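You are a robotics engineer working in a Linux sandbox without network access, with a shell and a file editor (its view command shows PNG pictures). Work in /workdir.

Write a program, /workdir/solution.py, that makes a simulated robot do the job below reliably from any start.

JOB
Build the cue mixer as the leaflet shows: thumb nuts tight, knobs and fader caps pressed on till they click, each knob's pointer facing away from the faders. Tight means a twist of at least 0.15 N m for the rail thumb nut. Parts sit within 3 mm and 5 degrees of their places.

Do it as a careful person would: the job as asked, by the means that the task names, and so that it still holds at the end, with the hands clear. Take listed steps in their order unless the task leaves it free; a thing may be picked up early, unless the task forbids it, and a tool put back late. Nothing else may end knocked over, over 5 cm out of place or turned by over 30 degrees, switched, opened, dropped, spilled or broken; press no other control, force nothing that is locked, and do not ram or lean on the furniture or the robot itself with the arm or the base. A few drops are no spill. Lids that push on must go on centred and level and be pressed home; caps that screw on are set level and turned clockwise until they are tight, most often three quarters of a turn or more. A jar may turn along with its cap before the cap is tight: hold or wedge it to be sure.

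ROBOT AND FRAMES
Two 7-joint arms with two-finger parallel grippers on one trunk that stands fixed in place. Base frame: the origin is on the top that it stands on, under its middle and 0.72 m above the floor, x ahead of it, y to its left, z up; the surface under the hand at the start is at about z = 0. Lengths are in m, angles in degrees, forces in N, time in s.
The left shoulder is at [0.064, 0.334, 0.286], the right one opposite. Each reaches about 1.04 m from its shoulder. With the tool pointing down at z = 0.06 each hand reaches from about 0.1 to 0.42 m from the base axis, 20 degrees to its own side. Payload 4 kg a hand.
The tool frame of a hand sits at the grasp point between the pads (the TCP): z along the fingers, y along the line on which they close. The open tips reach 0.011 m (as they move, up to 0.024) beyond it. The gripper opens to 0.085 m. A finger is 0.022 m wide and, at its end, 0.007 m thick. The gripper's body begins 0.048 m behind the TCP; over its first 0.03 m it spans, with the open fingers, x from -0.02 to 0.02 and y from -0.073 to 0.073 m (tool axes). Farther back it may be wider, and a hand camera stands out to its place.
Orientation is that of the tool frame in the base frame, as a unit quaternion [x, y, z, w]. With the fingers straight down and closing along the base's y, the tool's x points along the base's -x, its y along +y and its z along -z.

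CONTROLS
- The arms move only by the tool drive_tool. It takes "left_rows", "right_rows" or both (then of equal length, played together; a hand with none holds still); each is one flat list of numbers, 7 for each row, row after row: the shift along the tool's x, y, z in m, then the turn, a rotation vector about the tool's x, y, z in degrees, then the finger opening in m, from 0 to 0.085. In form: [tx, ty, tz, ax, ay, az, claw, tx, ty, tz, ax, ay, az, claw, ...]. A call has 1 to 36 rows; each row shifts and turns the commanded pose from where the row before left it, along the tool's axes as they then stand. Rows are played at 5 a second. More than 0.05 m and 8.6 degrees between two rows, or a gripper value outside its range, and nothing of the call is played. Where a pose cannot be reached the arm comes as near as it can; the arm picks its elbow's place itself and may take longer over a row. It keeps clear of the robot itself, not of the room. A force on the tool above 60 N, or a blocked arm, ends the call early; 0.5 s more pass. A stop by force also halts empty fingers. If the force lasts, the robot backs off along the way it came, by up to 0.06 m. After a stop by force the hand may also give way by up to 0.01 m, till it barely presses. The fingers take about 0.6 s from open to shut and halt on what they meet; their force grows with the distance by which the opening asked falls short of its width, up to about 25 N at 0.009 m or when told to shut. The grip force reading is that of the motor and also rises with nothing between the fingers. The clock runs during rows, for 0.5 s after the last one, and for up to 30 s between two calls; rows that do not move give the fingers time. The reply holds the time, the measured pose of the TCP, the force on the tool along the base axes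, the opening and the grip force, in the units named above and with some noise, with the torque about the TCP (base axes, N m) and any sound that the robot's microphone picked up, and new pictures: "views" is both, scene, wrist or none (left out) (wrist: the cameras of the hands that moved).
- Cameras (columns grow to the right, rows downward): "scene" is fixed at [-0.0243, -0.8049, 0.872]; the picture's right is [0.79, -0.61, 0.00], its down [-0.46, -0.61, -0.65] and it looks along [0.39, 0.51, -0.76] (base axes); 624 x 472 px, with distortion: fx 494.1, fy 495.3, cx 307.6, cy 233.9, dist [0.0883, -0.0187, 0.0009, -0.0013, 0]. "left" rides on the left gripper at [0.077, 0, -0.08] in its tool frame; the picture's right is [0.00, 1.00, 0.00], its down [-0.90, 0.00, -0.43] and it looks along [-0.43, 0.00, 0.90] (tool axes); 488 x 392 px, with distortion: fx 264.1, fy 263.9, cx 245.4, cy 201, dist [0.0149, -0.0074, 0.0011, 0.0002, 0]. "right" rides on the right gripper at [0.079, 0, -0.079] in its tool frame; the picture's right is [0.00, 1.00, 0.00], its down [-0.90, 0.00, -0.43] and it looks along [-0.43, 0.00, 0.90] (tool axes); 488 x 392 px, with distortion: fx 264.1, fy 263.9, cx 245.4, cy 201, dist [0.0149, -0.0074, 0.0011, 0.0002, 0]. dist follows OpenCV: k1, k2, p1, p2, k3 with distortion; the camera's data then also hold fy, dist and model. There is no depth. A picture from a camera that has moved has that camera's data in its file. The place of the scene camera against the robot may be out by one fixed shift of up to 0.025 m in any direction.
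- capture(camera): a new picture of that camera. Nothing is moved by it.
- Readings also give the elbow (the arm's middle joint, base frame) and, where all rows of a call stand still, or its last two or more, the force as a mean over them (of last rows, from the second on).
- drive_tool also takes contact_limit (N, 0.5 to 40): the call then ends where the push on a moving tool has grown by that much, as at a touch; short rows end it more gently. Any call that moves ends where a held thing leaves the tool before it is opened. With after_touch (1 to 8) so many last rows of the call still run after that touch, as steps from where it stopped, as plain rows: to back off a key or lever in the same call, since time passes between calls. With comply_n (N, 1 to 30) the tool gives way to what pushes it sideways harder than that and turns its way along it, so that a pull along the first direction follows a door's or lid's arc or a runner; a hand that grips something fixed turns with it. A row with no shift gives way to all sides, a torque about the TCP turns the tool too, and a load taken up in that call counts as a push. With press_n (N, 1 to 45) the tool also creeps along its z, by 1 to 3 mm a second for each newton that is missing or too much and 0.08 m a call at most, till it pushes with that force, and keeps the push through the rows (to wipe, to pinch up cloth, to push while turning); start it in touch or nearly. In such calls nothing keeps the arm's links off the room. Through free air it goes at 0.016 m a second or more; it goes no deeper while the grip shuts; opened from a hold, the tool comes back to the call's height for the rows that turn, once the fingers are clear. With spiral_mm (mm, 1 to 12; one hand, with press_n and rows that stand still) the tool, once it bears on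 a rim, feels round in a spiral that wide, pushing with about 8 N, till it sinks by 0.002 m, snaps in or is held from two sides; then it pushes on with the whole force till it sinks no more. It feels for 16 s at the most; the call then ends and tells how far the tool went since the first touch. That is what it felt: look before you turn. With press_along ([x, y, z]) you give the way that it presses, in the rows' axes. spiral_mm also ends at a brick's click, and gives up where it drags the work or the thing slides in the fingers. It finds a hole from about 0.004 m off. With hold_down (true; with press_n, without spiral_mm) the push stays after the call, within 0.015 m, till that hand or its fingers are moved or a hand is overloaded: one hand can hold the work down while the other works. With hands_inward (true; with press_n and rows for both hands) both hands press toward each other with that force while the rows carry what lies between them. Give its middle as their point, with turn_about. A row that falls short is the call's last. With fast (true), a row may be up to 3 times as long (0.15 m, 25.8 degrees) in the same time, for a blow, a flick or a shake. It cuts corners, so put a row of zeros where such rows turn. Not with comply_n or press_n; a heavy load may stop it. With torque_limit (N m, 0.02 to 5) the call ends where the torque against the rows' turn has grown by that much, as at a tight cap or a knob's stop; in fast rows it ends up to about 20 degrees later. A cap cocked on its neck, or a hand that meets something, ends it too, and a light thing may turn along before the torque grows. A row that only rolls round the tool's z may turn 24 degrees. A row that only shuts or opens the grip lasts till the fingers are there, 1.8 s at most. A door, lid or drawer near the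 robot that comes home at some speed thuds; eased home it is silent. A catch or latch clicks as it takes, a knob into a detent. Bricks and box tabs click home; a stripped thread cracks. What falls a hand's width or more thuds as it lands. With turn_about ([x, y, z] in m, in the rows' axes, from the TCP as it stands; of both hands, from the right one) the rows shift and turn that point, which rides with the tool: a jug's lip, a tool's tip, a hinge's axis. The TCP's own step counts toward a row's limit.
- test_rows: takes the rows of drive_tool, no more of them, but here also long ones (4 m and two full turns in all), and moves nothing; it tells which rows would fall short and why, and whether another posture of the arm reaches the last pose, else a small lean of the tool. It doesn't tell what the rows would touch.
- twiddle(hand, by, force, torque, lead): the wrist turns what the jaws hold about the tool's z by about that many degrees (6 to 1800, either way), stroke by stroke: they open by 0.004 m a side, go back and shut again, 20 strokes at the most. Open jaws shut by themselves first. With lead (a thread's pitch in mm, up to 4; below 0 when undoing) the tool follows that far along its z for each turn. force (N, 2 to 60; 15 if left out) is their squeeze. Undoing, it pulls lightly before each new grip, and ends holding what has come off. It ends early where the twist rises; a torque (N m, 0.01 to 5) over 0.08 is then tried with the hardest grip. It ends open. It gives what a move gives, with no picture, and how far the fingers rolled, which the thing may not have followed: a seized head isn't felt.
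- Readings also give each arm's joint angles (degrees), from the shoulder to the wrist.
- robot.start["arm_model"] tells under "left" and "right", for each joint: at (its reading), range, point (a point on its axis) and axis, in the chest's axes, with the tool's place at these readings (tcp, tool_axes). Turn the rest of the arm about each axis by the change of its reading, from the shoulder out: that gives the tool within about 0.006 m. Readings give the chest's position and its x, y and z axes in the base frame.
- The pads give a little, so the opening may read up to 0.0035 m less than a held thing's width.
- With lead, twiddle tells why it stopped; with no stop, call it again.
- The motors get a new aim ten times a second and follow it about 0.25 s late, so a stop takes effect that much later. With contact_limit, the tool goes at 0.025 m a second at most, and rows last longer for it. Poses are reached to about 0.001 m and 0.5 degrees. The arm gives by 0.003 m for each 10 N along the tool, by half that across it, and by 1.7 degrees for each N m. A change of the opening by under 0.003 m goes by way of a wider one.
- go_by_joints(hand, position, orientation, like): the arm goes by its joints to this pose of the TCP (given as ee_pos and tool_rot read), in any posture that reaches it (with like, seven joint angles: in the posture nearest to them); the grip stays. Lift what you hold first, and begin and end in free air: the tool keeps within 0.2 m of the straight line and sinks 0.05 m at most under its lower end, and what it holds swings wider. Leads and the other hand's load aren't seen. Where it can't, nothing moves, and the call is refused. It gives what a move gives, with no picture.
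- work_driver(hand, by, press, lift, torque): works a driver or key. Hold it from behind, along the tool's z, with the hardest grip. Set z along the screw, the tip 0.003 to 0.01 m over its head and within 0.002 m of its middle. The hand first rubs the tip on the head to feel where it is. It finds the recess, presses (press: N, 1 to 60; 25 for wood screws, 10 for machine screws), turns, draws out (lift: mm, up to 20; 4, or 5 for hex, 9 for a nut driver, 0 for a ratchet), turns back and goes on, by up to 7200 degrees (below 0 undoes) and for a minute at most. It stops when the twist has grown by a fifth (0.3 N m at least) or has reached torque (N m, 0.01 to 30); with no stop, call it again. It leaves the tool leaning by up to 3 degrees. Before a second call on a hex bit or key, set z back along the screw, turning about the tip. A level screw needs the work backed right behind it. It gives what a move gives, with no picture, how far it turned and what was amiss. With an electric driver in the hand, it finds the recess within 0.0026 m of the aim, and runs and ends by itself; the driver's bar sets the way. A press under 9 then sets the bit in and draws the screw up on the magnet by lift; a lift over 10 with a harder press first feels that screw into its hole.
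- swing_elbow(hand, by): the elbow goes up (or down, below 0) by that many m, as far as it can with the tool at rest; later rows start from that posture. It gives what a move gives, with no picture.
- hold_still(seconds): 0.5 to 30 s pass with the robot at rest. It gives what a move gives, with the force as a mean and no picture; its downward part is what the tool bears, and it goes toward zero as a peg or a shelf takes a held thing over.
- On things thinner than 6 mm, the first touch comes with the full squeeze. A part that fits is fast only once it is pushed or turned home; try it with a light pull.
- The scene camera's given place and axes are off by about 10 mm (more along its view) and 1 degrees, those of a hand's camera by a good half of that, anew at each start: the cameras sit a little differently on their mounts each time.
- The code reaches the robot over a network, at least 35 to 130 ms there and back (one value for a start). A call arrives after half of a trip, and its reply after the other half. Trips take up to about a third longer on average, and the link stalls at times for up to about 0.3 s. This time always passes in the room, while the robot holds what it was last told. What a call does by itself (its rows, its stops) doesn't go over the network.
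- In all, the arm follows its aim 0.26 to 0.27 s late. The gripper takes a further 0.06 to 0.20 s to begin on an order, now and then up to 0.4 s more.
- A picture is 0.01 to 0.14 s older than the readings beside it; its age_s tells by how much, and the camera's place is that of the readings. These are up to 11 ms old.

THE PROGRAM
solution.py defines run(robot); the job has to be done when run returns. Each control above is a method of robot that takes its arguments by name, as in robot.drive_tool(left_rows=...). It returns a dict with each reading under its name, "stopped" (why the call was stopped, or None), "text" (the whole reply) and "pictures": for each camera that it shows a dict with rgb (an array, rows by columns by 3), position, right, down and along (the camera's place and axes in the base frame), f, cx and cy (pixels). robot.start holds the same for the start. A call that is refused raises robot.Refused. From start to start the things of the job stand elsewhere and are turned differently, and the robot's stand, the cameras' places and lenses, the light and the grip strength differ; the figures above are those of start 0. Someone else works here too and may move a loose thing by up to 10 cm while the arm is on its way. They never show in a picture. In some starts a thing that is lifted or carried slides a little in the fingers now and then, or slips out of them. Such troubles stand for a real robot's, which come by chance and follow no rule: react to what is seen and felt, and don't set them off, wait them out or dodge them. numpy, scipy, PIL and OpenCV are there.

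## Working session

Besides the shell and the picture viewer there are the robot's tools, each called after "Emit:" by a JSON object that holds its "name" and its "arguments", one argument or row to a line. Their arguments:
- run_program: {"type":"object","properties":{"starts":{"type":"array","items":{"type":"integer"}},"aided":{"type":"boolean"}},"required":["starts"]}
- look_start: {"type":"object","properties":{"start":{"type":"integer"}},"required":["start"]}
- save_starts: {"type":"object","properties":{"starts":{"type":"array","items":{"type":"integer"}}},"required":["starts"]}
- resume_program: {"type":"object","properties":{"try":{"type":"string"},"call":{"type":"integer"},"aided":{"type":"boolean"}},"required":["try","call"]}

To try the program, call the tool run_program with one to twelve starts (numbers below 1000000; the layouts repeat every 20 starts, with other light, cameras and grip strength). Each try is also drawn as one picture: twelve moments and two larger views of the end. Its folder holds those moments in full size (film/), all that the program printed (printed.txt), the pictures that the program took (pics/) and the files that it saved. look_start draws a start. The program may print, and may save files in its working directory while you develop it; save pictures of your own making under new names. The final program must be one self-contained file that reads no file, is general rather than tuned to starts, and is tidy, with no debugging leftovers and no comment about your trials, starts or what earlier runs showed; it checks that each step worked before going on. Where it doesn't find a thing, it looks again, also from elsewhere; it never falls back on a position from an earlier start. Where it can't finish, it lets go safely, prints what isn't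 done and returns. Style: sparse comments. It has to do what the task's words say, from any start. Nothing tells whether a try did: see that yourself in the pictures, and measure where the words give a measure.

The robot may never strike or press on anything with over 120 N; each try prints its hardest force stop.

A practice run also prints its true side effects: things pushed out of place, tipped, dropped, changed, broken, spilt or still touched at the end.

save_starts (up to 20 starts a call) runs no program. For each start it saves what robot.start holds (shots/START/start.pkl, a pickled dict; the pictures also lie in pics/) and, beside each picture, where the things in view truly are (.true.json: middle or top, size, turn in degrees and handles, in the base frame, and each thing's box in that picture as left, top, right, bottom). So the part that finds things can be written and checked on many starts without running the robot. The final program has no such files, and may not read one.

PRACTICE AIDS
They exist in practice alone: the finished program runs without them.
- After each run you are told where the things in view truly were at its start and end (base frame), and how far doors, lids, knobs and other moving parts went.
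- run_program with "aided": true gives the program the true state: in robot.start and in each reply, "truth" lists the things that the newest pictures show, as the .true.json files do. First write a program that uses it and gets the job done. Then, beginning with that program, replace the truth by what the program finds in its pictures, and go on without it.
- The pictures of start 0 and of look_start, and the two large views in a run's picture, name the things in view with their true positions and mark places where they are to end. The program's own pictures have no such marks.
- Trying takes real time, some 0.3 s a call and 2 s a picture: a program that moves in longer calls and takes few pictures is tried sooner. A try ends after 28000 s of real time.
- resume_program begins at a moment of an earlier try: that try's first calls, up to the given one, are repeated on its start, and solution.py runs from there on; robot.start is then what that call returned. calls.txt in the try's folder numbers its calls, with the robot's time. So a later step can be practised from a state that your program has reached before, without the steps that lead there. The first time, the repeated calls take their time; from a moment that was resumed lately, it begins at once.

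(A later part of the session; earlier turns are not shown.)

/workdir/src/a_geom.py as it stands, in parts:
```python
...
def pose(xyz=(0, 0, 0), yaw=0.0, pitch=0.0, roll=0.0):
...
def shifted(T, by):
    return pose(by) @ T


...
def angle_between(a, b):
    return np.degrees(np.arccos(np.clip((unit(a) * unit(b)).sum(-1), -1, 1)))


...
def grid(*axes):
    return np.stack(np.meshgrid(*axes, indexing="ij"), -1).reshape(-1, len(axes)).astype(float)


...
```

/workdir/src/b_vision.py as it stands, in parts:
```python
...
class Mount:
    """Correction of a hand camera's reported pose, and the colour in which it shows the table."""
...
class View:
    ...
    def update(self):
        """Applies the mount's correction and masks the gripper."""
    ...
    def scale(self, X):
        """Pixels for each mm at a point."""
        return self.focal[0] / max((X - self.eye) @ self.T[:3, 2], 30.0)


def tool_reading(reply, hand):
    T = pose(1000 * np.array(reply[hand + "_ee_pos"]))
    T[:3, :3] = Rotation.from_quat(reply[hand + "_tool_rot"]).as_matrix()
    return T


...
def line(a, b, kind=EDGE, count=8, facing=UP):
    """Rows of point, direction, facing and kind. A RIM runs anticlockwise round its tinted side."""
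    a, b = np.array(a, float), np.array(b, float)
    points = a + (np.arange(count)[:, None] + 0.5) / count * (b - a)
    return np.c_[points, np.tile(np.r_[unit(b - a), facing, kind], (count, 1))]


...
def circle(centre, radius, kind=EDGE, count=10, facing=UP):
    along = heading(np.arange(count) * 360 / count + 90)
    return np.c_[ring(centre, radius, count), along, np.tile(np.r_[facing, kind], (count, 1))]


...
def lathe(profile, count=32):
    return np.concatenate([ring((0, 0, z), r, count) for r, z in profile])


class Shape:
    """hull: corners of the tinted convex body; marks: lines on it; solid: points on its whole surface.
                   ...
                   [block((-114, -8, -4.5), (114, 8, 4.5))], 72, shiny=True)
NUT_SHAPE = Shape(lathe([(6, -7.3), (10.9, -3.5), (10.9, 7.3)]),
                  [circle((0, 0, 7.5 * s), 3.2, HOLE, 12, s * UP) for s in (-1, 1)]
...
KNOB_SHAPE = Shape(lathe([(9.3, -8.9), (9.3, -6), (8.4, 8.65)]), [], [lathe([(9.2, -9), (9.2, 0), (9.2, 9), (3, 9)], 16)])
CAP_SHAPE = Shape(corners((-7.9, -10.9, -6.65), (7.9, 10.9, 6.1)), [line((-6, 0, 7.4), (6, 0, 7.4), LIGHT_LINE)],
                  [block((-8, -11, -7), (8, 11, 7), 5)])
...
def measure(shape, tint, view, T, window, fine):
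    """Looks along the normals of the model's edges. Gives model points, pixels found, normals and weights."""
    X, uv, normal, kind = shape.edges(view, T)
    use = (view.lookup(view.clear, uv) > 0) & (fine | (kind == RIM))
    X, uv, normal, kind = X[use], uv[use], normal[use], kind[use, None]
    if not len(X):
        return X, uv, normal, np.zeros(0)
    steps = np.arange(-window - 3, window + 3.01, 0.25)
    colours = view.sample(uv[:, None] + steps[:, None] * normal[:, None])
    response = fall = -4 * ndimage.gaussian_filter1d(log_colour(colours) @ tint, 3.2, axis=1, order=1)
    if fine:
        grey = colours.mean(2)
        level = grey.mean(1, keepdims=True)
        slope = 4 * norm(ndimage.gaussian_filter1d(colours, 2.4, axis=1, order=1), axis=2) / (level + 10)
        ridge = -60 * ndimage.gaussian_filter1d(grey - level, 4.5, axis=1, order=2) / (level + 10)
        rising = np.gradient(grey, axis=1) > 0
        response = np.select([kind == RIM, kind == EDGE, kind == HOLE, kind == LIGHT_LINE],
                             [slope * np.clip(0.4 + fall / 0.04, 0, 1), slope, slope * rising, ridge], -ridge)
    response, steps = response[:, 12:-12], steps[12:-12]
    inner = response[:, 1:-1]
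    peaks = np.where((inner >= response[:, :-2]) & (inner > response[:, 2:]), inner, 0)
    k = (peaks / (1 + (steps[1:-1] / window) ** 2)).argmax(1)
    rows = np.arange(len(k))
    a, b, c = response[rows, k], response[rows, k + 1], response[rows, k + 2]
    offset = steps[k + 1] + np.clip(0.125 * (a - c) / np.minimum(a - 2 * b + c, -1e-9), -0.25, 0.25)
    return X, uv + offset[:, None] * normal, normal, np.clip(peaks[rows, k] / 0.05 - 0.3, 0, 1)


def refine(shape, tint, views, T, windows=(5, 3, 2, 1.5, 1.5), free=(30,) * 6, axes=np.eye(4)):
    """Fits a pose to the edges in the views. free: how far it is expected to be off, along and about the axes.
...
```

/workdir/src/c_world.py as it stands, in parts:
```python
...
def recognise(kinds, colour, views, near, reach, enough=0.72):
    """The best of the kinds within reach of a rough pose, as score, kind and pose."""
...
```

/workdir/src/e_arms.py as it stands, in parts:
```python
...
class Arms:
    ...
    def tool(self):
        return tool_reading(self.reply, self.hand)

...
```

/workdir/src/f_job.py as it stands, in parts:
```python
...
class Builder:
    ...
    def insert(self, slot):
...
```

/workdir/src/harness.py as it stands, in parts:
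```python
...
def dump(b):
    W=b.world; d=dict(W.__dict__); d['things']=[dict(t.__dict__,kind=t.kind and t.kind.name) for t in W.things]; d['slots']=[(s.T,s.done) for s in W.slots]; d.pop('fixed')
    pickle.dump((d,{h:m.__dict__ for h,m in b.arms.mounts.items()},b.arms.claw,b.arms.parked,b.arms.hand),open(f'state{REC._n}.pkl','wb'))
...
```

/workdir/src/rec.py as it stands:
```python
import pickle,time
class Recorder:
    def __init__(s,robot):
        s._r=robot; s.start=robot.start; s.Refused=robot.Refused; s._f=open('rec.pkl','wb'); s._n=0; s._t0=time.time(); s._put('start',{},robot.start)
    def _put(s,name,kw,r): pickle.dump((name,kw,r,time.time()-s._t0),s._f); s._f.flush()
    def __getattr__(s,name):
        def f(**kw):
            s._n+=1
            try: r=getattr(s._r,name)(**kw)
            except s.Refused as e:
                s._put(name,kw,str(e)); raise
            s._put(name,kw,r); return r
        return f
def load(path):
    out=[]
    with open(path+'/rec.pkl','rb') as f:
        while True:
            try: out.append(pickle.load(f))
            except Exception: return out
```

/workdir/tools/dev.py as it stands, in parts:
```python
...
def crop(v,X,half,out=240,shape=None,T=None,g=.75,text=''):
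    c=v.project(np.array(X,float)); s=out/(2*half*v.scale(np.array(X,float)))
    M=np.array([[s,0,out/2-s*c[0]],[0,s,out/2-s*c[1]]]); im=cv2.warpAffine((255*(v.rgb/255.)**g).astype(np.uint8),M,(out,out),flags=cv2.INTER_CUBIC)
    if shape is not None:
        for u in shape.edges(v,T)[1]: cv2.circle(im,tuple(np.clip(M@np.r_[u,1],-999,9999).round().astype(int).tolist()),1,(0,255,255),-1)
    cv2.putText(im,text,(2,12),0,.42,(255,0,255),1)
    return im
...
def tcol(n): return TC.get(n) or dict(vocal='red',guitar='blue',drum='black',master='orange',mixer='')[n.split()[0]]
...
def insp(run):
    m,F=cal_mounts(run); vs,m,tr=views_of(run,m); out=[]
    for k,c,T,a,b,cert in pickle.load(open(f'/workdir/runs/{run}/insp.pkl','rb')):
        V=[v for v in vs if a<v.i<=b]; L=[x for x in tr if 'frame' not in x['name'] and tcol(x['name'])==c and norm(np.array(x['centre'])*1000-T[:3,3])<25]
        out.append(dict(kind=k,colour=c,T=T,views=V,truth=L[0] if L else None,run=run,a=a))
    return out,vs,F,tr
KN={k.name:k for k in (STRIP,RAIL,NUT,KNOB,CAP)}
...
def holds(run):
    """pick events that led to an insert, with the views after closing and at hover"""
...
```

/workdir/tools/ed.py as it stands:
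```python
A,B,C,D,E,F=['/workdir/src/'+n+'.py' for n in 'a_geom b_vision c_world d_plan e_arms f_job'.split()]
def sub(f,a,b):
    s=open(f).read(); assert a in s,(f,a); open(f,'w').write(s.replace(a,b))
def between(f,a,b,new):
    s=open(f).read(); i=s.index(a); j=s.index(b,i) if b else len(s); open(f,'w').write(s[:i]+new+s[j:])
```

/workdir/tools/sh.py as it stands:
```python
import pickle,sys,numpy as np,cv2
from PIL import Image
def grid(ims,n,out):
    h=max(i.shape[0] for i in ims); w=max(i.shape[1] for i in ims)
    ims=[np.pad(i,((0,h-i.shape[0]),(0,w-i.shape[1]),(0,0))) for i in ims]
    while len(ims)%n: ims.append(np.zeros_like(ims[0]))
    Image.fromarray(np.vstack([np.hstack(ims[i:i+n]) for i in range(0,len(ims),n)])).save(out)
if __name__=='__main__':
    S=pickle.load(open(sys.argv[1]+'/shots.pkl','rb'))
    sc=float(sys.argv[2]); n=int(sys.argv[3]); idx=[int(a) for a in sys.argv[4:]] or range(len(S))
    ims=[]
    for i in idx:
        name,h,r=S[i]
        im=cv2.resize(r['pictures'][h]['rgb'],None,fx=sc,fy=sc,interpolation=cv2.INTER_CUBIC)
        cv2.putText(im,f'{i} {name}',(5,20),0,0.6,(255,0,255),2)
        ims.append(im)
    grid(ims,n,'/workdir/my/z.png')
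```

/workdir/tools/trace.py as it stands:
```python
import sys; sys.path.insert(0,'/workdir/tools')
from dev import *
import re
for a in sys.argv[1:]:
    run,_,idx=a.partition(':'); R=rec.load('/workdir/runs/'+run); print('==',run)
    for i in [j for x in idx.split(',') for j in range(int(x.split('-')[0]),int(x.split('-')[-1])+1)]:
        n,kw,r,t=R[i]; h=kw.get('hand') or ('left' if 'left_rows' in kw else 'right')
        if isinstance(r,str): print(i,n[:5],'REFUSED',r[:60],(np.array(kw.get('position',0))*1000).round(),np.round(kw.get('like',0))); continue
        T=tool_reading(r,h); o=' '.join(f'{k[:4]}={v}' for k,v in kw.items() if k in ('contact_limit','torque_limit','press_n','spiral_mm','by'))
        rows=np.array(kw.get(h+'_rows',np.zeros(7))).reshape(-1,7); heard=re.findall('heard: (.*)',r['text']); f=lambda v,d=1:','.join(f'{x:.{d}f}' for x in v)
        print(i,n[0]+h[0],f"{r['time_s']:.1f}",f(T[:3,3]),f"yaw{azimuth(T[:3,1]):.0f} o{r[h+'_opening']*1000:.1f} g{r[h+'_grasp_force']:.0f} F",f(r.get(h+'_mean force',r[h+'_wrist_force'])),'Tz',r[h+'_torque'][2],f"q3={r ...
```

View /workdir/my/z.png

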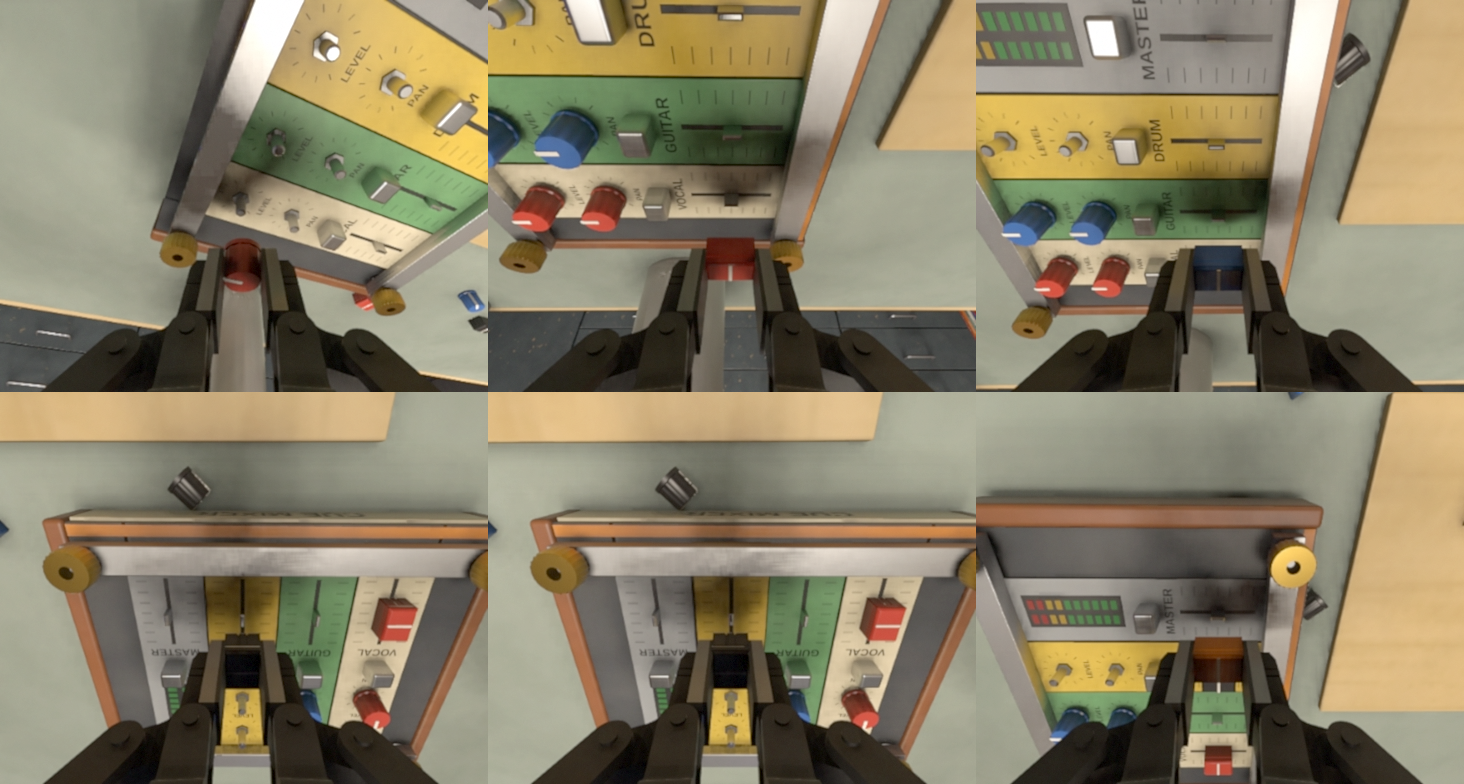

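```bash
cd /workdir && cat > /tmp/h4.py <<'EOF'
import sys; sys.path.insert(0,'/workdir/tools')
from dev import *
for run in sys.argv[1:]:
    R=rec.load('runs/'+run)
    for h in holds(run):
        if h['kind'] not in('knob','fader cap'): continue
        S=h['target']@h['grip']; o=[]; hd=h['hand']; v=h['v1']; T=v.tool@inv(h['grip'])
        L=[x for x in v.truth if norm(np.array(x['centre'])*1000-T[:3,3])<14]
        for i in range(v.i+2,v.i+4):
            n,kw,r,t=R[i]
            if r[hd+'_grasp_force']<10: break
            d=h['frame'][:3,:3].T@(tool_reading(r,hd)[:3,3]-S[:3,3]); o.append(f"{d.round(1)} F{r.get(hd+'_mean force',r[hd+'_wrist_force'])[2]:.0f} {'SNAP' if 'snap' in r['text'] else ''}")
        print(run[-2:],v.i,h['kind'][:4],h['colour'],'lean',round(180-angle_between(S[:3,2],UP)),'dz',[round(x['centre'][2]*1000-T[2,3],1) for x in L],' | '.join(o))
    last={}
    for n,kw,r,t in R[-12:]:
        if not isinstance(r,str):
            for x in r.get('truth',[]): last[x['name'],round(x['centre'][0],2),round(x['centre'][1],2)]=x
    print([(k[0][:9],round(x['centre'][2]*1000,1)) for k,x in last.items() if 'cap' in k[0] or 'knob' in k[0]])
print(R[1898][2]['text'] if len(R)>1900 else '')
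EOF
python3 /tmp/h4.py 019_start41 019_start43 019_start42
```

```text
41 526 knob red lean 0 dz [np.float64(0.7)] [-0.   0.2 -0.9] F-2 SNAP
41 550 knob blue lean 0 dz [np.float64(0.9)] [ 0.5 -0.1 -1. ] F-2 SNAP
41 567 knob black lean 0 dz [np.float64(-0.7)] [0.1 1.6 0.3] F-2 SNAP
41 585 knob red lean 0 dz [np.float64(1.0)] [-0.1  0.8 -0.5] F-1 SNAP
41 604 knob blue lean 0 dz [np.float64(0.7)] [ 0.1  0.5 -0.2] F-3 SNAP
41 628 knob black lean 0 dz [] [-0.2  0.4 -0.3] F-2 SNAP
41 652 fade red lean 0 dz [] [-0.3  0.2  0.3] F1  | [-0.2  0.7 -0.7] F8 SNAP
41 708 fade blue lean 0 dz [] [0.3 0.2 0.2] F2  | [-1.9  0.6  0.4] F8 
41 755 fade blue lean 0 dz [] [-0.6  0.4 -0.7] F1  | [-0.7  0.1 -1.7] F8 SNAP
41 773 fade black lean 0 dz [] [-0.1  0.2 -0.4] F1  | [-0.4  0.5 -2.2] F9 SNAP
41 793 fade orange lean 8 dz [] [ 0.3  0.4 -0.2] F0  | [ 0.3  0.9 -1.7] F9 SNAP
[('vocal kno', 52.0), ('guitar kn', 52.0), ('drum knob', 52.0), ('vocal kno', 52.0), ('guitar kn', 52.0)]
43 466 knob red lean 0 dz [np.float64(1.0)] [ 0.3  0.8 -1. ] F1 SNAP
43 489 knob blue lean 0 dz [np.float64(0.1)] [-0.4  1.2  0.2] F-3 SNAP
43 513 knob black lean 0 dz [] [ 0.6  0.5 -0.7] F-3 SNAP
43 537 knob red lean 0 dz [np.float64(-0.2)] [0.4 0.4 0.3] F0 SNAP
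43 556 knob blue lean 8 dz [np.float64(-0.2)] [-0.4  0.6  4.1] F0  | [-0.4  1.1  0.5] F7 SNAP
43 575 knob black lean 0 dz [np.float64(0.9)] [ 0.4  0.  -0.2] F-2 SNAP
43 599 fade red lean 0 dz [] [-0.3 -0.4 -0.9] F2  | [-0.1 -0.5 -2.3] F9 SNAP
43 617 fade blue lean 0 dz [] [ 0.4 -0.6  5.7] F0  | [-0.5  0.3 -1.1] F7 SNAP
43 714 fade black lean 0 dz [] [-0.3 -0.4 -0. ] F0  | [ 0.5 -1.  -1.6] F10 SNAP
43 732 fade orange lean 0 dz [] [ 0.4 -0.4 -1.8] F1  | [ 0.7 -0.1 -2.9] F8 SNAP
[('vocal kno', 52.0), ('guitar kn', 52.0), ('drum knob', 52.0), ('vocal kno', 52.0), ('guitar kn', 52.0)]
42 755 knob red lean 15 dz [np.float64(1.0)] [-0.1  0.3  9.7] F1  | [ 0.5  0.3 -1. ] F6 
42 777 knob red lean 15 dz [np.float64(1.9)] [-0.3  0.2 -1.2] F-2 SNAP
42 798 knob blue lean 8 dz [np.float64(0.0)] [0.5 0.2 0.9] F1  | [ 0.4  0.2 -0.1] F9 SNAP
42 1521 knob red lean 15 dz [np.float64(2.0)] [-0.6  0.3 -0.4] F3  | [-0.5 -0.1 -1.5] F9 SNAP
42 1539 knob blue lean 8 dz [np.float64(-1.1)] [ 0.4 -0.1  0.8] F-1 SNAP
42 1877 fade red lean 22 dz [] [-0.4 -0.2  6.5] F1  | [-0.5  0.2  0.2] F7 SNAP
42 1895 fade blue lean 8 dz [] [-0.1  0.4 -0.3] F0  | [-0.5  1.6 -0.3] F8 
42 1917 fade blue lean 8 dz [] [ 0.7 -0.2 -0.5] F0  | [-0.4  1.8 -1.6] F8 
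42 1939 fade blue lean 8 dz [] [ 0.2  0.3 -1.3] F0  | [-0.8  1.7 -1.5] F8 
42 1961 fade blue lean 8 dz [] [-0.2  0.5 -0.5] F1  | [ 0.1  1.8 -0.5] F8 
42 2026 fade black lean 0 dz [] [-0.2  0.  -0.3] F1  | [ 0.1 -1.1 -0.2] F8 
42 2048 fade black lean 0 dz [] [ 0.2 -0.3 -0.8] F1  | [ 0.4  1.9 -0.9] F8 
42 2070 fade black lean 0 dz [] [0.1 0.  1.9] F-0  | [-0.4 -0.9 -1.3] F8 
42 2092 fade black lean 0 dz [] [-0.  -0.2 -1.1] F1  | [-0.3  0.4 -2. ] F9 SNAP
42 2110 fade orange lean 0 dz [] [ 0.2  0.5 -0. ] F0  | [-0.2  0.8 -1.3] F9 SNAP
[('vocal kno', 52.0), ('guitar kn', 52.0), ('drum knob', -711.0), ('vocal kno', 52.0), ('guitar kn', 52.0)]
time_s: 4124.6
left_ee_pos: [0.0248, 0.6682, 0.3596]
left_tool_rot: [0.669, 0.743, 0.0, 0.001]
left_wrist_force: [0.5, 0.6, -0.3]
left_mean force: [0.05, 0.01, 0.0]
left_torque: [-0.01, 0.0, 0.0]
left_opening: 0.0203
left_grasp_force: 0.0
left_joint angles: [-93.8, 3.8, 2.6, 92.9, -0.2, 83.4, 0.4]
left_elbow: [0.0523, 0.3556, 0.7038]
right_ee_pos: [0.2894, -0.3826, 0.0696]
right_tool_rot: [0.998, -0.012, -0.066, 0.007]
right_wrist_force: [0.7, -2.1, 0.5]
right_mean force: [-0.92, -0.91, 7.87]
right_torque: [-0.07, -0.02, 0.01]
right_opening: 0.0219
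right_grasp_force: 44.1
right_joint angles: [-10.0, 23.4, 0.5, 136.6, 4.1, 27.3, 5.4]
right_elbow: [0.224, -0.3647, 0.6701]
right joints allow a turn about the tool's z of: [280.0, -260.0]
the right tool went since the first touch: [-0.0005, 0.0014, 0.0003]
chest position: [-0.0001, -0.0001, 0.2858]
chest axes: [[1.0, 0.0, 0.0], [0.0, 1.0, 0.0], [0.0, 0.0, 1.0]]
stopped in row 4 (right hand): it sank and bears again, or is held from two sides; the commanded pose is now the measured one
```

```bash
cd /workdir && cat > /tmp/h5.py <<'EOF'
import sys; sys.path.insert(0,'/workdir/tools')
from dev import *
I,vs,F,tr=insp('019_start44'); ims=[]
for d in I:
    if d['colour']=='brass' and 220<d['a']<600 and d['T'][0,3]<200:
        for v in d['views']:
            L=[x for x in v.truth if 'nut' in x['name'] and norm(np.array(x['centre'])*1000-d['T'][:3,3])<25]
            P=np.array(L[0]['centre'])*1000 if L else d['T'][:3,3]
            ims.append(crop(v,P,24,160,text=f"{v.i}{v.hand[0]} "+(f"t{L[0]['tilt']} z{P[2]:.0f}" if L else '')+f" d{norm(v.eye-P):.0f}"))
mont(ims,9,'/workdir/my/z.png')
EOF
python3 /tmp/h5.py;  python3 tools/trace.py 019_start43:652-656,676,696-699 019_start44:746-748 019_start42:2005-2007| cut -c1-190
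```

```text
== 019_start43
652 dl 1817.2 175.7,-188.9,28.5 yaw90 o22.0 g29 F -0.1,0.0,-0.1 Tz 0.0 q3=-0   PIC
653 dl 1819.2 175.5,-189.0,106.8 yaw90 o22.0 g30 F 0.6,0.6,-0.8 Tz -0.02 q3=-3   
654 gl 1824.5 407.2,-210.9,105.0 yaw135 o22.0 g30 F -0.2,0.0,0.0 Tz 0.01 q3=0   
655 go_by REFUSED it found no way there; nothing moved [428. -96.  98.] [ 20.  58.   0. 116.  72. -70.  -6.]
656 dl 1826.6 407.0,-211.3,133.3 yaw135 o22.0 g29 F -0.4,0.0,0.3 Tz 0.01 q3=8 cont=8  
676 go_by REFUSED it found no way there; nothing moved [428. -96.  98.] [ 20.  58.   0. 116.  72. -70.  -6.]
696 gl 1914.9 406.0,-210.1,105.7 yaw135 o21.9 g30 F 0.1,-0.5,0.2 Tz 0.0 q3=-0   
697 gl 1925.2 428.1,-95.5,98.3 yaw-180 o21.9 g29 F 0.0,0.7,-0.5 Tz 0.03 q3=-2   
698 dl 1928.8 427.8,-95.4,26.5 yaw-180 o21.9 g30 F 0.8,0.1,-0.2 Tz 0.0 q3=-2 cont=4  
699 dl 1930.0 428.2,-95.4,24.4 yaw-180 o21.9 g30 F 0.2,0.0,0.8 Tz -0.01 q3=-2 cont=3 row 3: the force on the tool changed by as much as was asked 
== 019_start44
746 dr 1799.1 256.1,154.4,108.4 yaw3 o21.7 g21 F -1.0,-0.9,-2.2 Tz -0.04 q3=-0   
747 gr 1803.4 395.8,-225.8,195.4 yaw-11 o21.7 g20 F 0.0,0.5,-0.7 Tz 0.03 q3=4   
748 go_by REFUSED it found no way there; nothing moved [ 466. -252.   98.] [-34.  59.  -0. 133.  87. -72.  13.]
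== 019_start42
2005 dr 4383.2 495.4,-417.1,32.4 yaw30 o22.0 g44 F 0.4,0.0,1.1 Tz 0.04 q3=8   PIC
2006 dr 4385.1 494.2,-416.9,111.9 yaw30 o22.0 g44 F -0.7,-0.3,-0.4 Tz 0.02 q3=-0   
2007 go_by REFUSED it found no way there; nothing moved [ 638. -437.   86.] [-18.  39.  -0. 114.  61. -16.  31.]
```

View /workdir/my/z.png

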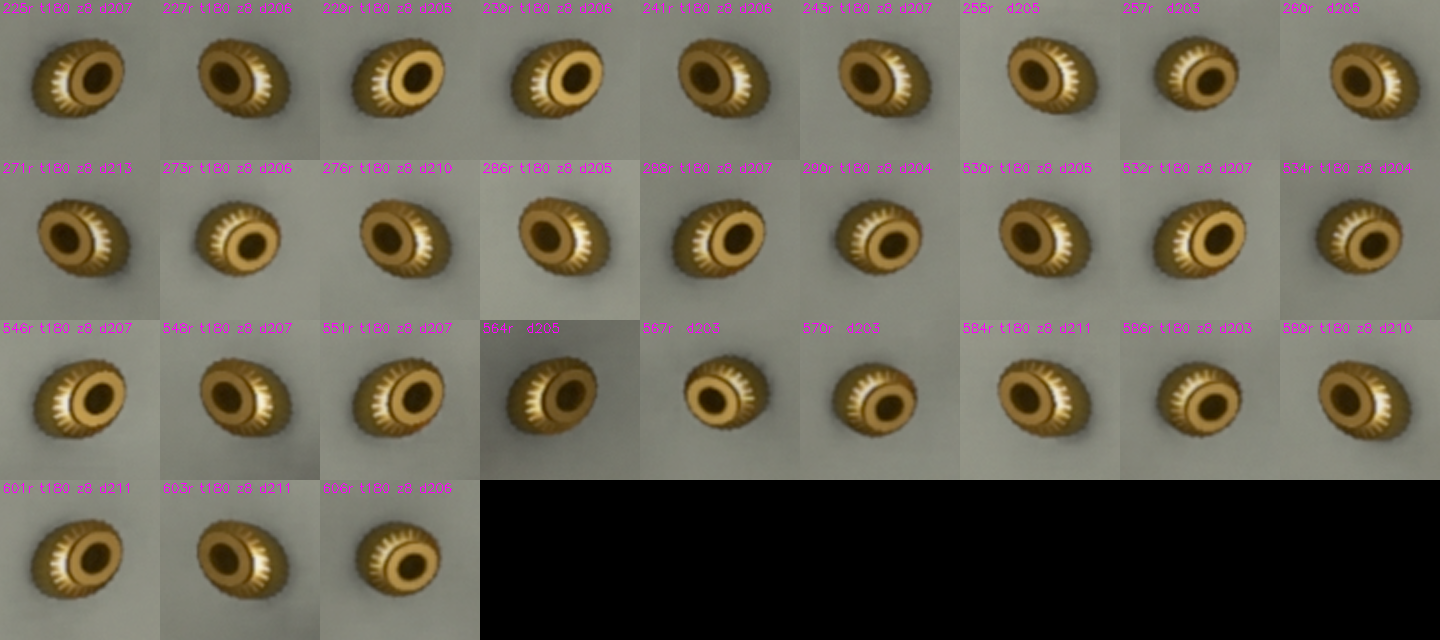

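```bash
cd /workdir && cat > /tmp/mk.py <<'EOF'
import sys; sys.path.insert(0,'/workdir/tools')
from dev import *
# compact dataset of inspections with per-view truth
import os
D=[]
for run in sys.argv[2:]:
    I,vs,F,tr=insp(run); last=[]
    for d in I:
        if len(d['views'])<2: continue
        L=[x for v in d['views'][::-1] for x in (v.truth or []) if 'frame' not in x['name'] and tcol(x['name'])==d['colour'] and norm(np.array(x['centre'])*1000-d['T'][:3,3])<25]
        d['truth']=L[0] if L else None
        key=(d['colour'],tuple((d['T'][:2,3]/12).round()),L and L[0]['tilt']//10)
        if last.count(key)>=2: continue
        last.append(key)
        for v in d['views']: v.truth=None
        D.append(d)
    print(run,len(D))
def flat(v): return dict(v.__dict__,mount=v.mount.__dict__,clear=np.packbits(v.clear))
pickle.dump([dict(d,views=[flat(v) for v in d['views']]) for d in D],open(sys.argv[1],'wb'))
EOF
cat >> tools/dev.py <<'EOF'
def dataset(path):
    D=pickle.load(open(path,'rb'))
    for d in D:
        V=[]
        for x in d['views']:
            v=View.__new__(View); v.__dict__.update(x); v.mount=Mount(); v.mount.__dict__.update(x['mount']); v.clear=np.unpackbits(v.clear)[:v.rgb[...,0].size].reshape(v.rgb.shape[:2]); V.append(v)
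        d['views']=V
    return D
EOF
mkdir -p data; python3 /tmp/mk.py data/d19.pkl 019_start41 019_start42 019_start43 019_start44; python3 /tmp/mk.py data/d17.pkl 017_start41 017_start42 017_start43 017_start44; df -h . | tail -1; du -sh runs data
cat > /tmp/h6.py <<'EOF'
import sys; sys.path.insert(0,'/workdir/tools')
from dev import *
D=[d for d in dataset('data/d19.pkl')+dataset('data/d17.pkl') if d['colour']=='brass' and d['truth']]
print([d['truth']['tilt'] for d in D])
ims=[]; seen=[]
for d in D:
    t=d['truth']['tilt']//20
    if seen.count(t)>=(2 if t==4 else 1): continue
    seen.append(t); P=np.array(d['truth']['centre'])*1000
    if t in(0,9): T=refine(NUT_SHAPE,TINTS['brass'],d['views'],pose(P,0,d['truth']['tilt']),(2,1.5,1.5),(9,9,9,.01,.01,.01))[0]
    else: T=recognise([NUT],'brass',d['views'],d['T'],12)[2]
    for v in d['views']: ims.append(crop(v,P,17,240,NUT_SHAPE,T,text=f"{d['truth']['tilt']} {angle_between(T[:3,2],UP):.0f}"))
mont(ims,6,'/workdir/my/z.png')
EOF
python3 /tmp/h6.py
```

```text
019_start41 28
019_start42 66
019_start43 95
019_start44 125
017_start41 21
017_start42 43
017_start43 63
017_start44 85
/dev/vda        252G  3.4G   78G   5% /
1.6G	runs
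359M	data
[51, 0, 0, 0, 0, 0, 0, 0, 0, 0, 46, 0, 0, 0, 45, 0, 0, 0, 180, 180, 180, 180, 0, 180, 180, 180, 180, 180, 180, 180, 180, 90, 90, 90, 90, 0, 180, 180, 0, 0, 51, 0, 0, 0, 0, 0, 0, 46, 0, 0, 0, 0, 0, 90]
```

View /workdir/my/z.png

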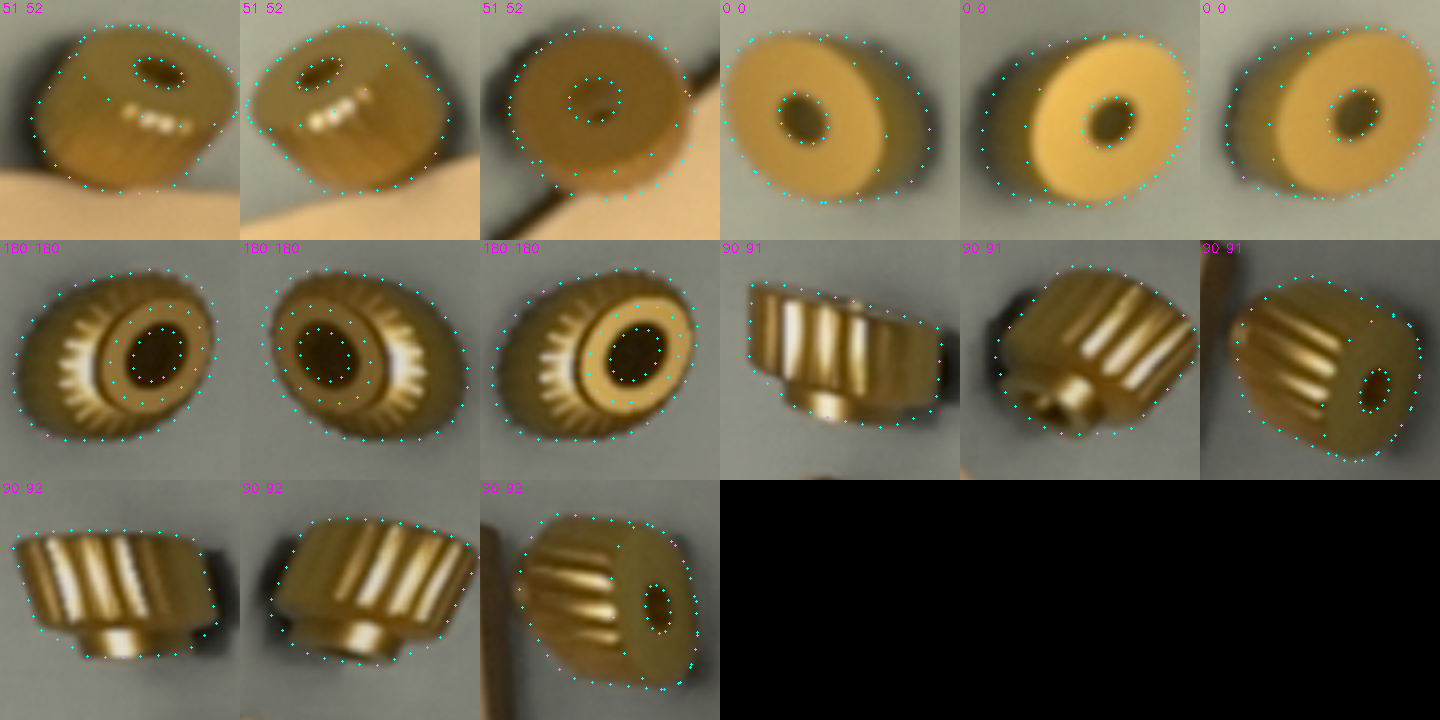

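```bash
cd /workdir && python3 tools/trace.py 019_start43:313-350 | cut -c1-150 | sed 's/the force on the tool changed by as much as was asked/touch/'; python3 - <<'EOF'
import sys; sys.path.insert(0,'/workdir/tools')
from dev import *
R=rec.load('runs/019_start43')
for i in (315,317,319,321): print(i,np.array(R[i][1]['right_rows']).reshape(-1,7).sum(0)*[1000,1000,1000,1,1,1,0], [l for l in R[i][2]['text'].split('\n') if not l.startswith(('left_','right_','chest','time'))])
EOF
```

```text
== 019_start43
313 dr 968.6 323.3,50.7,84.1 yaw-42 o21.8 g29 F -1.7,-0.2,-0.1 Tz 0.02 q3=-0 cont=3.5 row 8: touch 
314 dr 969.4 323.3,50.7,84.1 yaw-42 o21.8 g16 F -0.9,-0.1,-0.4 Tz 0.05 q3=-0   
315 dr 972.0 323.1,50.3,83.9 yaw168 o21.8 g16 F 0.2,-2.3,0.8 Tz -0.03 q3=64 torq=0.08  
316 dr 973.2 323.1,49.9,82.7 yaw168 o29.9 g0 F -0.1,-0.4,0.7 Tz -0.01 q3=63   
317 dr 978.2 323.5,51.0,83.1 yaw120 o29.9 g0 F 0.3,0.3,-0.9 Tz -0.01 q3=-64   
318 dr 979.2 323.6,50.5,83.0 yaw120 o22.0 g17 F 0.5,-0.8,0.1 Tz 0.03 q3=-63   
319 dr 983.9 323.1,50.3,81.9 yaw168 o22.0 g17 F 0.4,-0.2,-0.2 Tz -0.01 q3=65 torq=0.08  
320 dr 985.4 323.1,50.3,81.8 yaw168 o29.5 g0 F -0.2,-0.0,0.0 Tz 0.07 q3=65   
321 dr 990.3 323.5,49.3,81.7 yaw120 o29.5 g0 F 0.4,-0.6,0.1 Tz -0.01 q3=-69   
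322 dr 991.7 323.5,50.3,82.2 yaw120 o21.7 g17 F -0.3,1.3,-0.2 Tz -0.02 q3=-69   
323 dr 996.5 323.2,50.2,80.5 yaw168 o21.7 g17 F 0.2,-1.6,-0.2 Tz -0.03 q3=68 torq=0.08  
324 dr 997.5 323.1,50.2,80.5 yaw168 o29.9 g0 F 0.2,-0.2,0.2 Tz -0.03 q3=68   
325 dr 1002.2 324.1,50.5,80.2 yaw120 o29.9 g0 F 0.7,-0.1,-0.6 Tz 0.02 q3=-72   
326 dr 1003.4 324.1,50.6,80.2 yaw120 o21.9 g18 F 0.1,0.2,0.1 Tz 0.01 q3=-72   
327 dr 1008.0 323.2,50.2,78.2 yaw168 o21.7 g18 F 0.0,-1.0,-0.2 Tz -0.01 q3=71 torq=0.08  
328 dr 1009.0 323.3,50.3,78.3 yaw168 o29.4 g0 F -0.2,-0.2,-0.1 Tz -0.02 q3=70   
329 dr 1013.9 324.9,50.5,78.7 yaw120 o29.4 g0 F 0.9,-0.6,0.5 Tz 0.01 q3=-62   
330 dr 1015.1 323.7,50.4,78.2 yaw120 o21.9 g17 F -0.3,0.1,-0.1 Tz -0.02 q3=-62   
331 dr 1019.7 323.2,51.0,77.0 yaw168 o21.9 g18 F -0.5,-0.1,1.0 Tz -0.04 q3=75 torq=0.08  
332 dr 1020.7 323.0,49.7,75.9 yaw168 o29.7 g0 F -0.0,0.3,0.4 Tz 0.03 q3=74   
333 dr 1025.3 323.9,49.4,76.8 yaw120 o29.7 g0 F -0.1,0.2,-0.1 Tz 0.0 q3=-69   
334 dr 1026.3 323.5,50.4,76.7 yaw120 o21.6 g15 F -0.5,1.7,-0.1 Tz 0.0 q3=-69   
335 dr 1031.2 323.4,50.5,75.9 yaw168 o21.6 g15 F 0.4,1.8,1.2 Tz -0.04 q3=73 torq=0.08  
336 dr 1032.3 323.0,49.8,75.5 yaw168 o29.3 g0 F 0.2,0.4,0.5 Tz -0.02 q3=73   
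337 dr 1037.0 324.6,50.8,75.6 yaw120 o29.3 g0 F -0.3,0.4,0.6 Tz -0.01 q3=-63   
338 dr 1038.0 323.3,50.4,75.1 yaw120 o21.7 g14 F -0.3,-0.2,-0.0 Tz 0.02 q3=-63   
339 dr 1043.2 323.1,50.4,74.9 yaw168 o21.7 g15 F 3.5,-2.2,0.0 Tz 0.01 q3=69 torq=0.08  
340 dr 1044.2 323.1,50.4,74.9 yaw168 o21.7 g14 F 2.3,-2.5,0.1 Tz 0.01 q3=69   
341 dr 1045.2 323.1,50.4,74.9 yaw168 o21.7 g29 F 2.1,-2.4,-0.2 Tz -0.02 q3=69   
342 dr 1046.4 322.3,50.8,75.0 yaw168 o29.3 g0 F 0.6,-0.7,-0.7 Tz 0.02 q3=69   
343 dr 1051.2 322.7,50.9,74.3 yaw120 o29.3 g0 F -1.0,0.3,-0.6 Tz 0.0 q3=-68   
344 dr 1052.2 323.0,50.4,74.5 yaw120 o21.4 g15 F 1.1,-1.2,0.7 Tz 0.02 q3=-68   
345 dr 1055.4 323.1,50.7,74.3 yaw-23 o21.4 g15 F -1.0,1.0,0.3 Tz -0.03 q3=-4 torq=0.08 row 9: the torque grew by the amount asked 
346 dr 1056.4 323.1,50.7,74.3 yaw-23 o21.4 g14 F -0.6,1.0,0.4 Tz 0.01 q3=-4   
347 dr 1057.4 323.1,50.7,74.3 yaw-23 o21.4 g29 F -0.1,0.9,0.2 Tz 0.02 q3=-4   
348 dr 1061.0 323.0,50.5,74.8 yaw-34 o21.4 g30 F -0.1,-2.1,-0.4 Tz -0.03 q3=-1 torq=0.2 row 7: the torque grew by the amount asked 
349 dr 1062.0 323.0,50.5,74.8 yaw-34 o21.4 g30 F -0.7,-2.2,0.4 Tz 0.0 q3=-1   
350 tr 1071.9 322.5,50.6,74.2 yaw-154 o33.1 g0 F 0.2,0.1,-0.3 Tz -0.01 q3=24 by=120  
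315 [  0.12  -0.19   0.42  -0.55  -0.24 150.     0.  ] ["right joints allow a turn about the tool's z of: [70.0, -360.0]"]
317 [  -0.12    0.46    0.      1.14    0.51 -312.      0.  ] ["right joints allow a turn about the tool's z of: [360.0, -80.0]"]
319 [  0.26  -0.39   0.87  -1.14  -0.51 312.     0.  ] ["right joints allow a turn about the tool's z of: [70.0, -360.0]"]
321 [  -0.12    0.46    0.      1.14    0.51 -312.      0.  ] ["right joints allow a turn about the tool's z of: [360.0, -80.0]"]
```

```bash
cd /workdir && cp -r src /tmp/src_019 && cat > /tmp/e1.py <<'EOF'
exec(open('tools/ed.py').read())
between(B,'NUT_SHAPE =','CAP_SHAPE =','''NUT_SHAPE = Shape(lathe([(7.3, -7.3), (10.9, -3.3), (10.9, 7.3)]),
                  [circle((0, 0, 7.5), 3.2, HOLE, 12), circle((0, 0, -7.5), 4, HOLE, 12, -UP),
                   circle((0, 0, 7.4), 10.8, count=14), circle((0, 0, -7.4), 7.4, count=14, facing=-UP)],
                  [lathe([(7.4, -7.5), (10.9, -3.3), (10.9, 2), (10.9, 7.5), (4, 7.5)], 16)])
KNOB_SHAPE = Shape(lathe([(9.3, -8.9), (9.3, -6), (8.4, 8.65)]), [], [lathe([(9.2, -9), (9.2, 0), (9.2, 9), (3, 9)], 16)])
POINTED_KNOB = Shape(KNOB_SHAPE.hull, [line((0, 1.8, 9.3), (0, 8, 9.3), LIGHT_LINE, 12),
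                                       line((0, 9.4, -4), (0, 9.4, 7), LIGHT_LINE, 8, (0, 1, 0.3))], [KNOB_SHAPE.solid])
''')
sub(B,'''        ridge = -60 * ndimage.gaussian_filter1d(grey - level, 4.5, axis=1, order=2) / (level + 10)''',
'''        width = np.clip(3.4 * view.scale(T[:3, 3]), 4.5, 8)
        ridge = -3 * width ** 2 * ndimage.gaussian_filter1d(grey - level, width, axis=1, order=2) / (level + 10)''')
sub(B,'''np.arange(-window - 3, window + 3.01, 0.25)''','np.arange(-window - 4, window + 4.01, 0.25)')
sub(B,'response[:, 12:-12], steps[12:-12]','response[:, 16:-16], steps[16:-16]')
EOF
python3 /tmp/e1.py
cat > /tmp/mkh.py <<'EOF'
import sys; sys.path.insert(0,'/workdir/tools')
from dev import *
def flat(v): return dict(v.__dict__,mount=v.mount.__dict__,clear=np.packbits(v.clear))
D=[]
for run in sys.argv[2:]:
    for h in holds(run):
        h['views']=[flat(h.pop('v0')),flat(h.pop('v1'))]; D.append(h)
pickle.dump(D,open(sys.argv[1],'wb'))
EOF
python3 /tmp/mkh.py data/h19.pkl 019_start41 019_start42 019_start43 019_start44
cat > /tmp/h7.py <<'EOF'
import sys; sys.path.insert(0,'/workdir/tools')
from dev import *
D=dataset('data/h19.pkl'); rng=np.random.default_rng(0)
def in_hand(kind,colour,view,T):
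    fits=[]
    for x,z in grid([0,-4,4],[0,3,6,9]):
        S,q=refine(kind.shape,TINTS[colour],[view],shifted(T,view.tool[:3,:3]@[x,0,z]),(5,3,2,1.5,1.5),(2,.4,4,.3,1 if kind.small else 4,.5),view.tool)
        fits.append((q-0.01*norm(S[:3,3]-T[:3,3]),q,S))
    return max(fits,key=lambda f:f[0])[1:]
res={}; ims=[]
for h in D:
    k=KN[h['kind']]; v=h['views'][1]; T=v.tool@inv(h['grip']); L=[x for x in v.truth if norm(np.array(x['centre'])*1000-T[:3,3])<14]
    P=np.array(L[0]['centre'])*1000 if L else T[:3,3]
    for rep in range(2):
        T0=shifted(T,v.tool[:3,:3]@[rng.uniform(-3,3),0,-rng.uniform(0,6)]) if rep else T
        if rep and norm(P-T[:3,3])>2: continue
        q,S=in_hand(k,h['colour'],v,T0); res.setdefault((k.name,rep),[]).append(np.r_[v.tool[:3,:3].T@(S[:3,3]-P),angle_between(S[:3,2],T[:3,2]),q])
        if not rep and sum(i[0]==k.name for i in ims)<6: ims.append((k.name,crop(v,P+(0 if k.small else 45*v.tool[:3,0]),22 if k.small else 70,230,k.shape,S,.6,f'{q:.2f}')))
for k,r in res.items(): r=np.array(r); print(k,len(r),'mean',r.mean(0),'sd',r.std(0),'max',abs(r).max(0),'minq',r[:,4].min().round(2))
mont([i[1] for i in sorted(ims,key=lambda i:i[0])],6,'/workdir/my/z.png')
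EOF
python3 /tmp/h7.py
```

```text
('strip', 0) 20 mean [-0.11  0.18  0.08  0.53  0.84] sd [0.43 0.33 0.28 0.32 0.08] max [1.   0.9  0.56 1.45 0.95] minq 0.64
('strip', 1) 16 mean [-0.15  0.18  0.09  0.51  0.84] sd [0.42 0.36 0.28 0.32 0.07] max [0.99 0.9  0.57 1.48 0.95] minq 0.64
('rail', 0) 8 mean [1.13 0.28 1.17 0.89 0.82] sd [1.94 0.37 1.06 0.62 0.06] max [4.04 0.96 2.87 2.03 0.93] minq 0.75
('rail', 1) 8 mean [-1.6   0.26  0.79  1.05  0.81] sd [2.83 0.36 1.42 0.61 0.05] max [7.32 0.91 3.3  2.35 0.92] minq 0.74
('thumb nut', 0) 15 mean [-2.79  0.25  3.09  1.07  0.79] sd [0.79 0.43 0.96 0.31 0.08] max [3.85 0.95 4.52 1.63 0.94] minq 0.62
('thumb nut', 1) 15 mean [-2.89  0.25  3.21  1.07  0.79] sd [0.82 0.42 0.98 0.27 0.09] max [4.25 0.92 4.74 1.64 0.94] minq 0.59
('knob', 0) 17 mean [-0.74  0.23  0.45  0.07  0.91] sd [1.06 0.29 1.42 0.06 0.05] max [3.53 0.59 3.91 0.23 0.98] minq 0.81
('knob', 1) 16 mean [-1.07  0.25  0.78  0.11  0.92] sd [1.67 0.28 1.91 0.09 0.05] max [6.12 0.59 5.81 0.35 0.98] minq 0.81
('fader cap', 0) 19 mean [-0.69  0.16 -0.02  0.53  0.87] sd [1.36 0.25 1.79 0.51 0.09] max [3.45 0.74 4.39 1.49 0.98] minq 0.68
('fader cap', 1) 19 mean [-0.22  0.16 -0.62  0.48  0.88] sd [1.58 0.25 1.87 0.47 0.09] max [3.69 0.74 4.91 1.47 0.98] minq 0.7
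```

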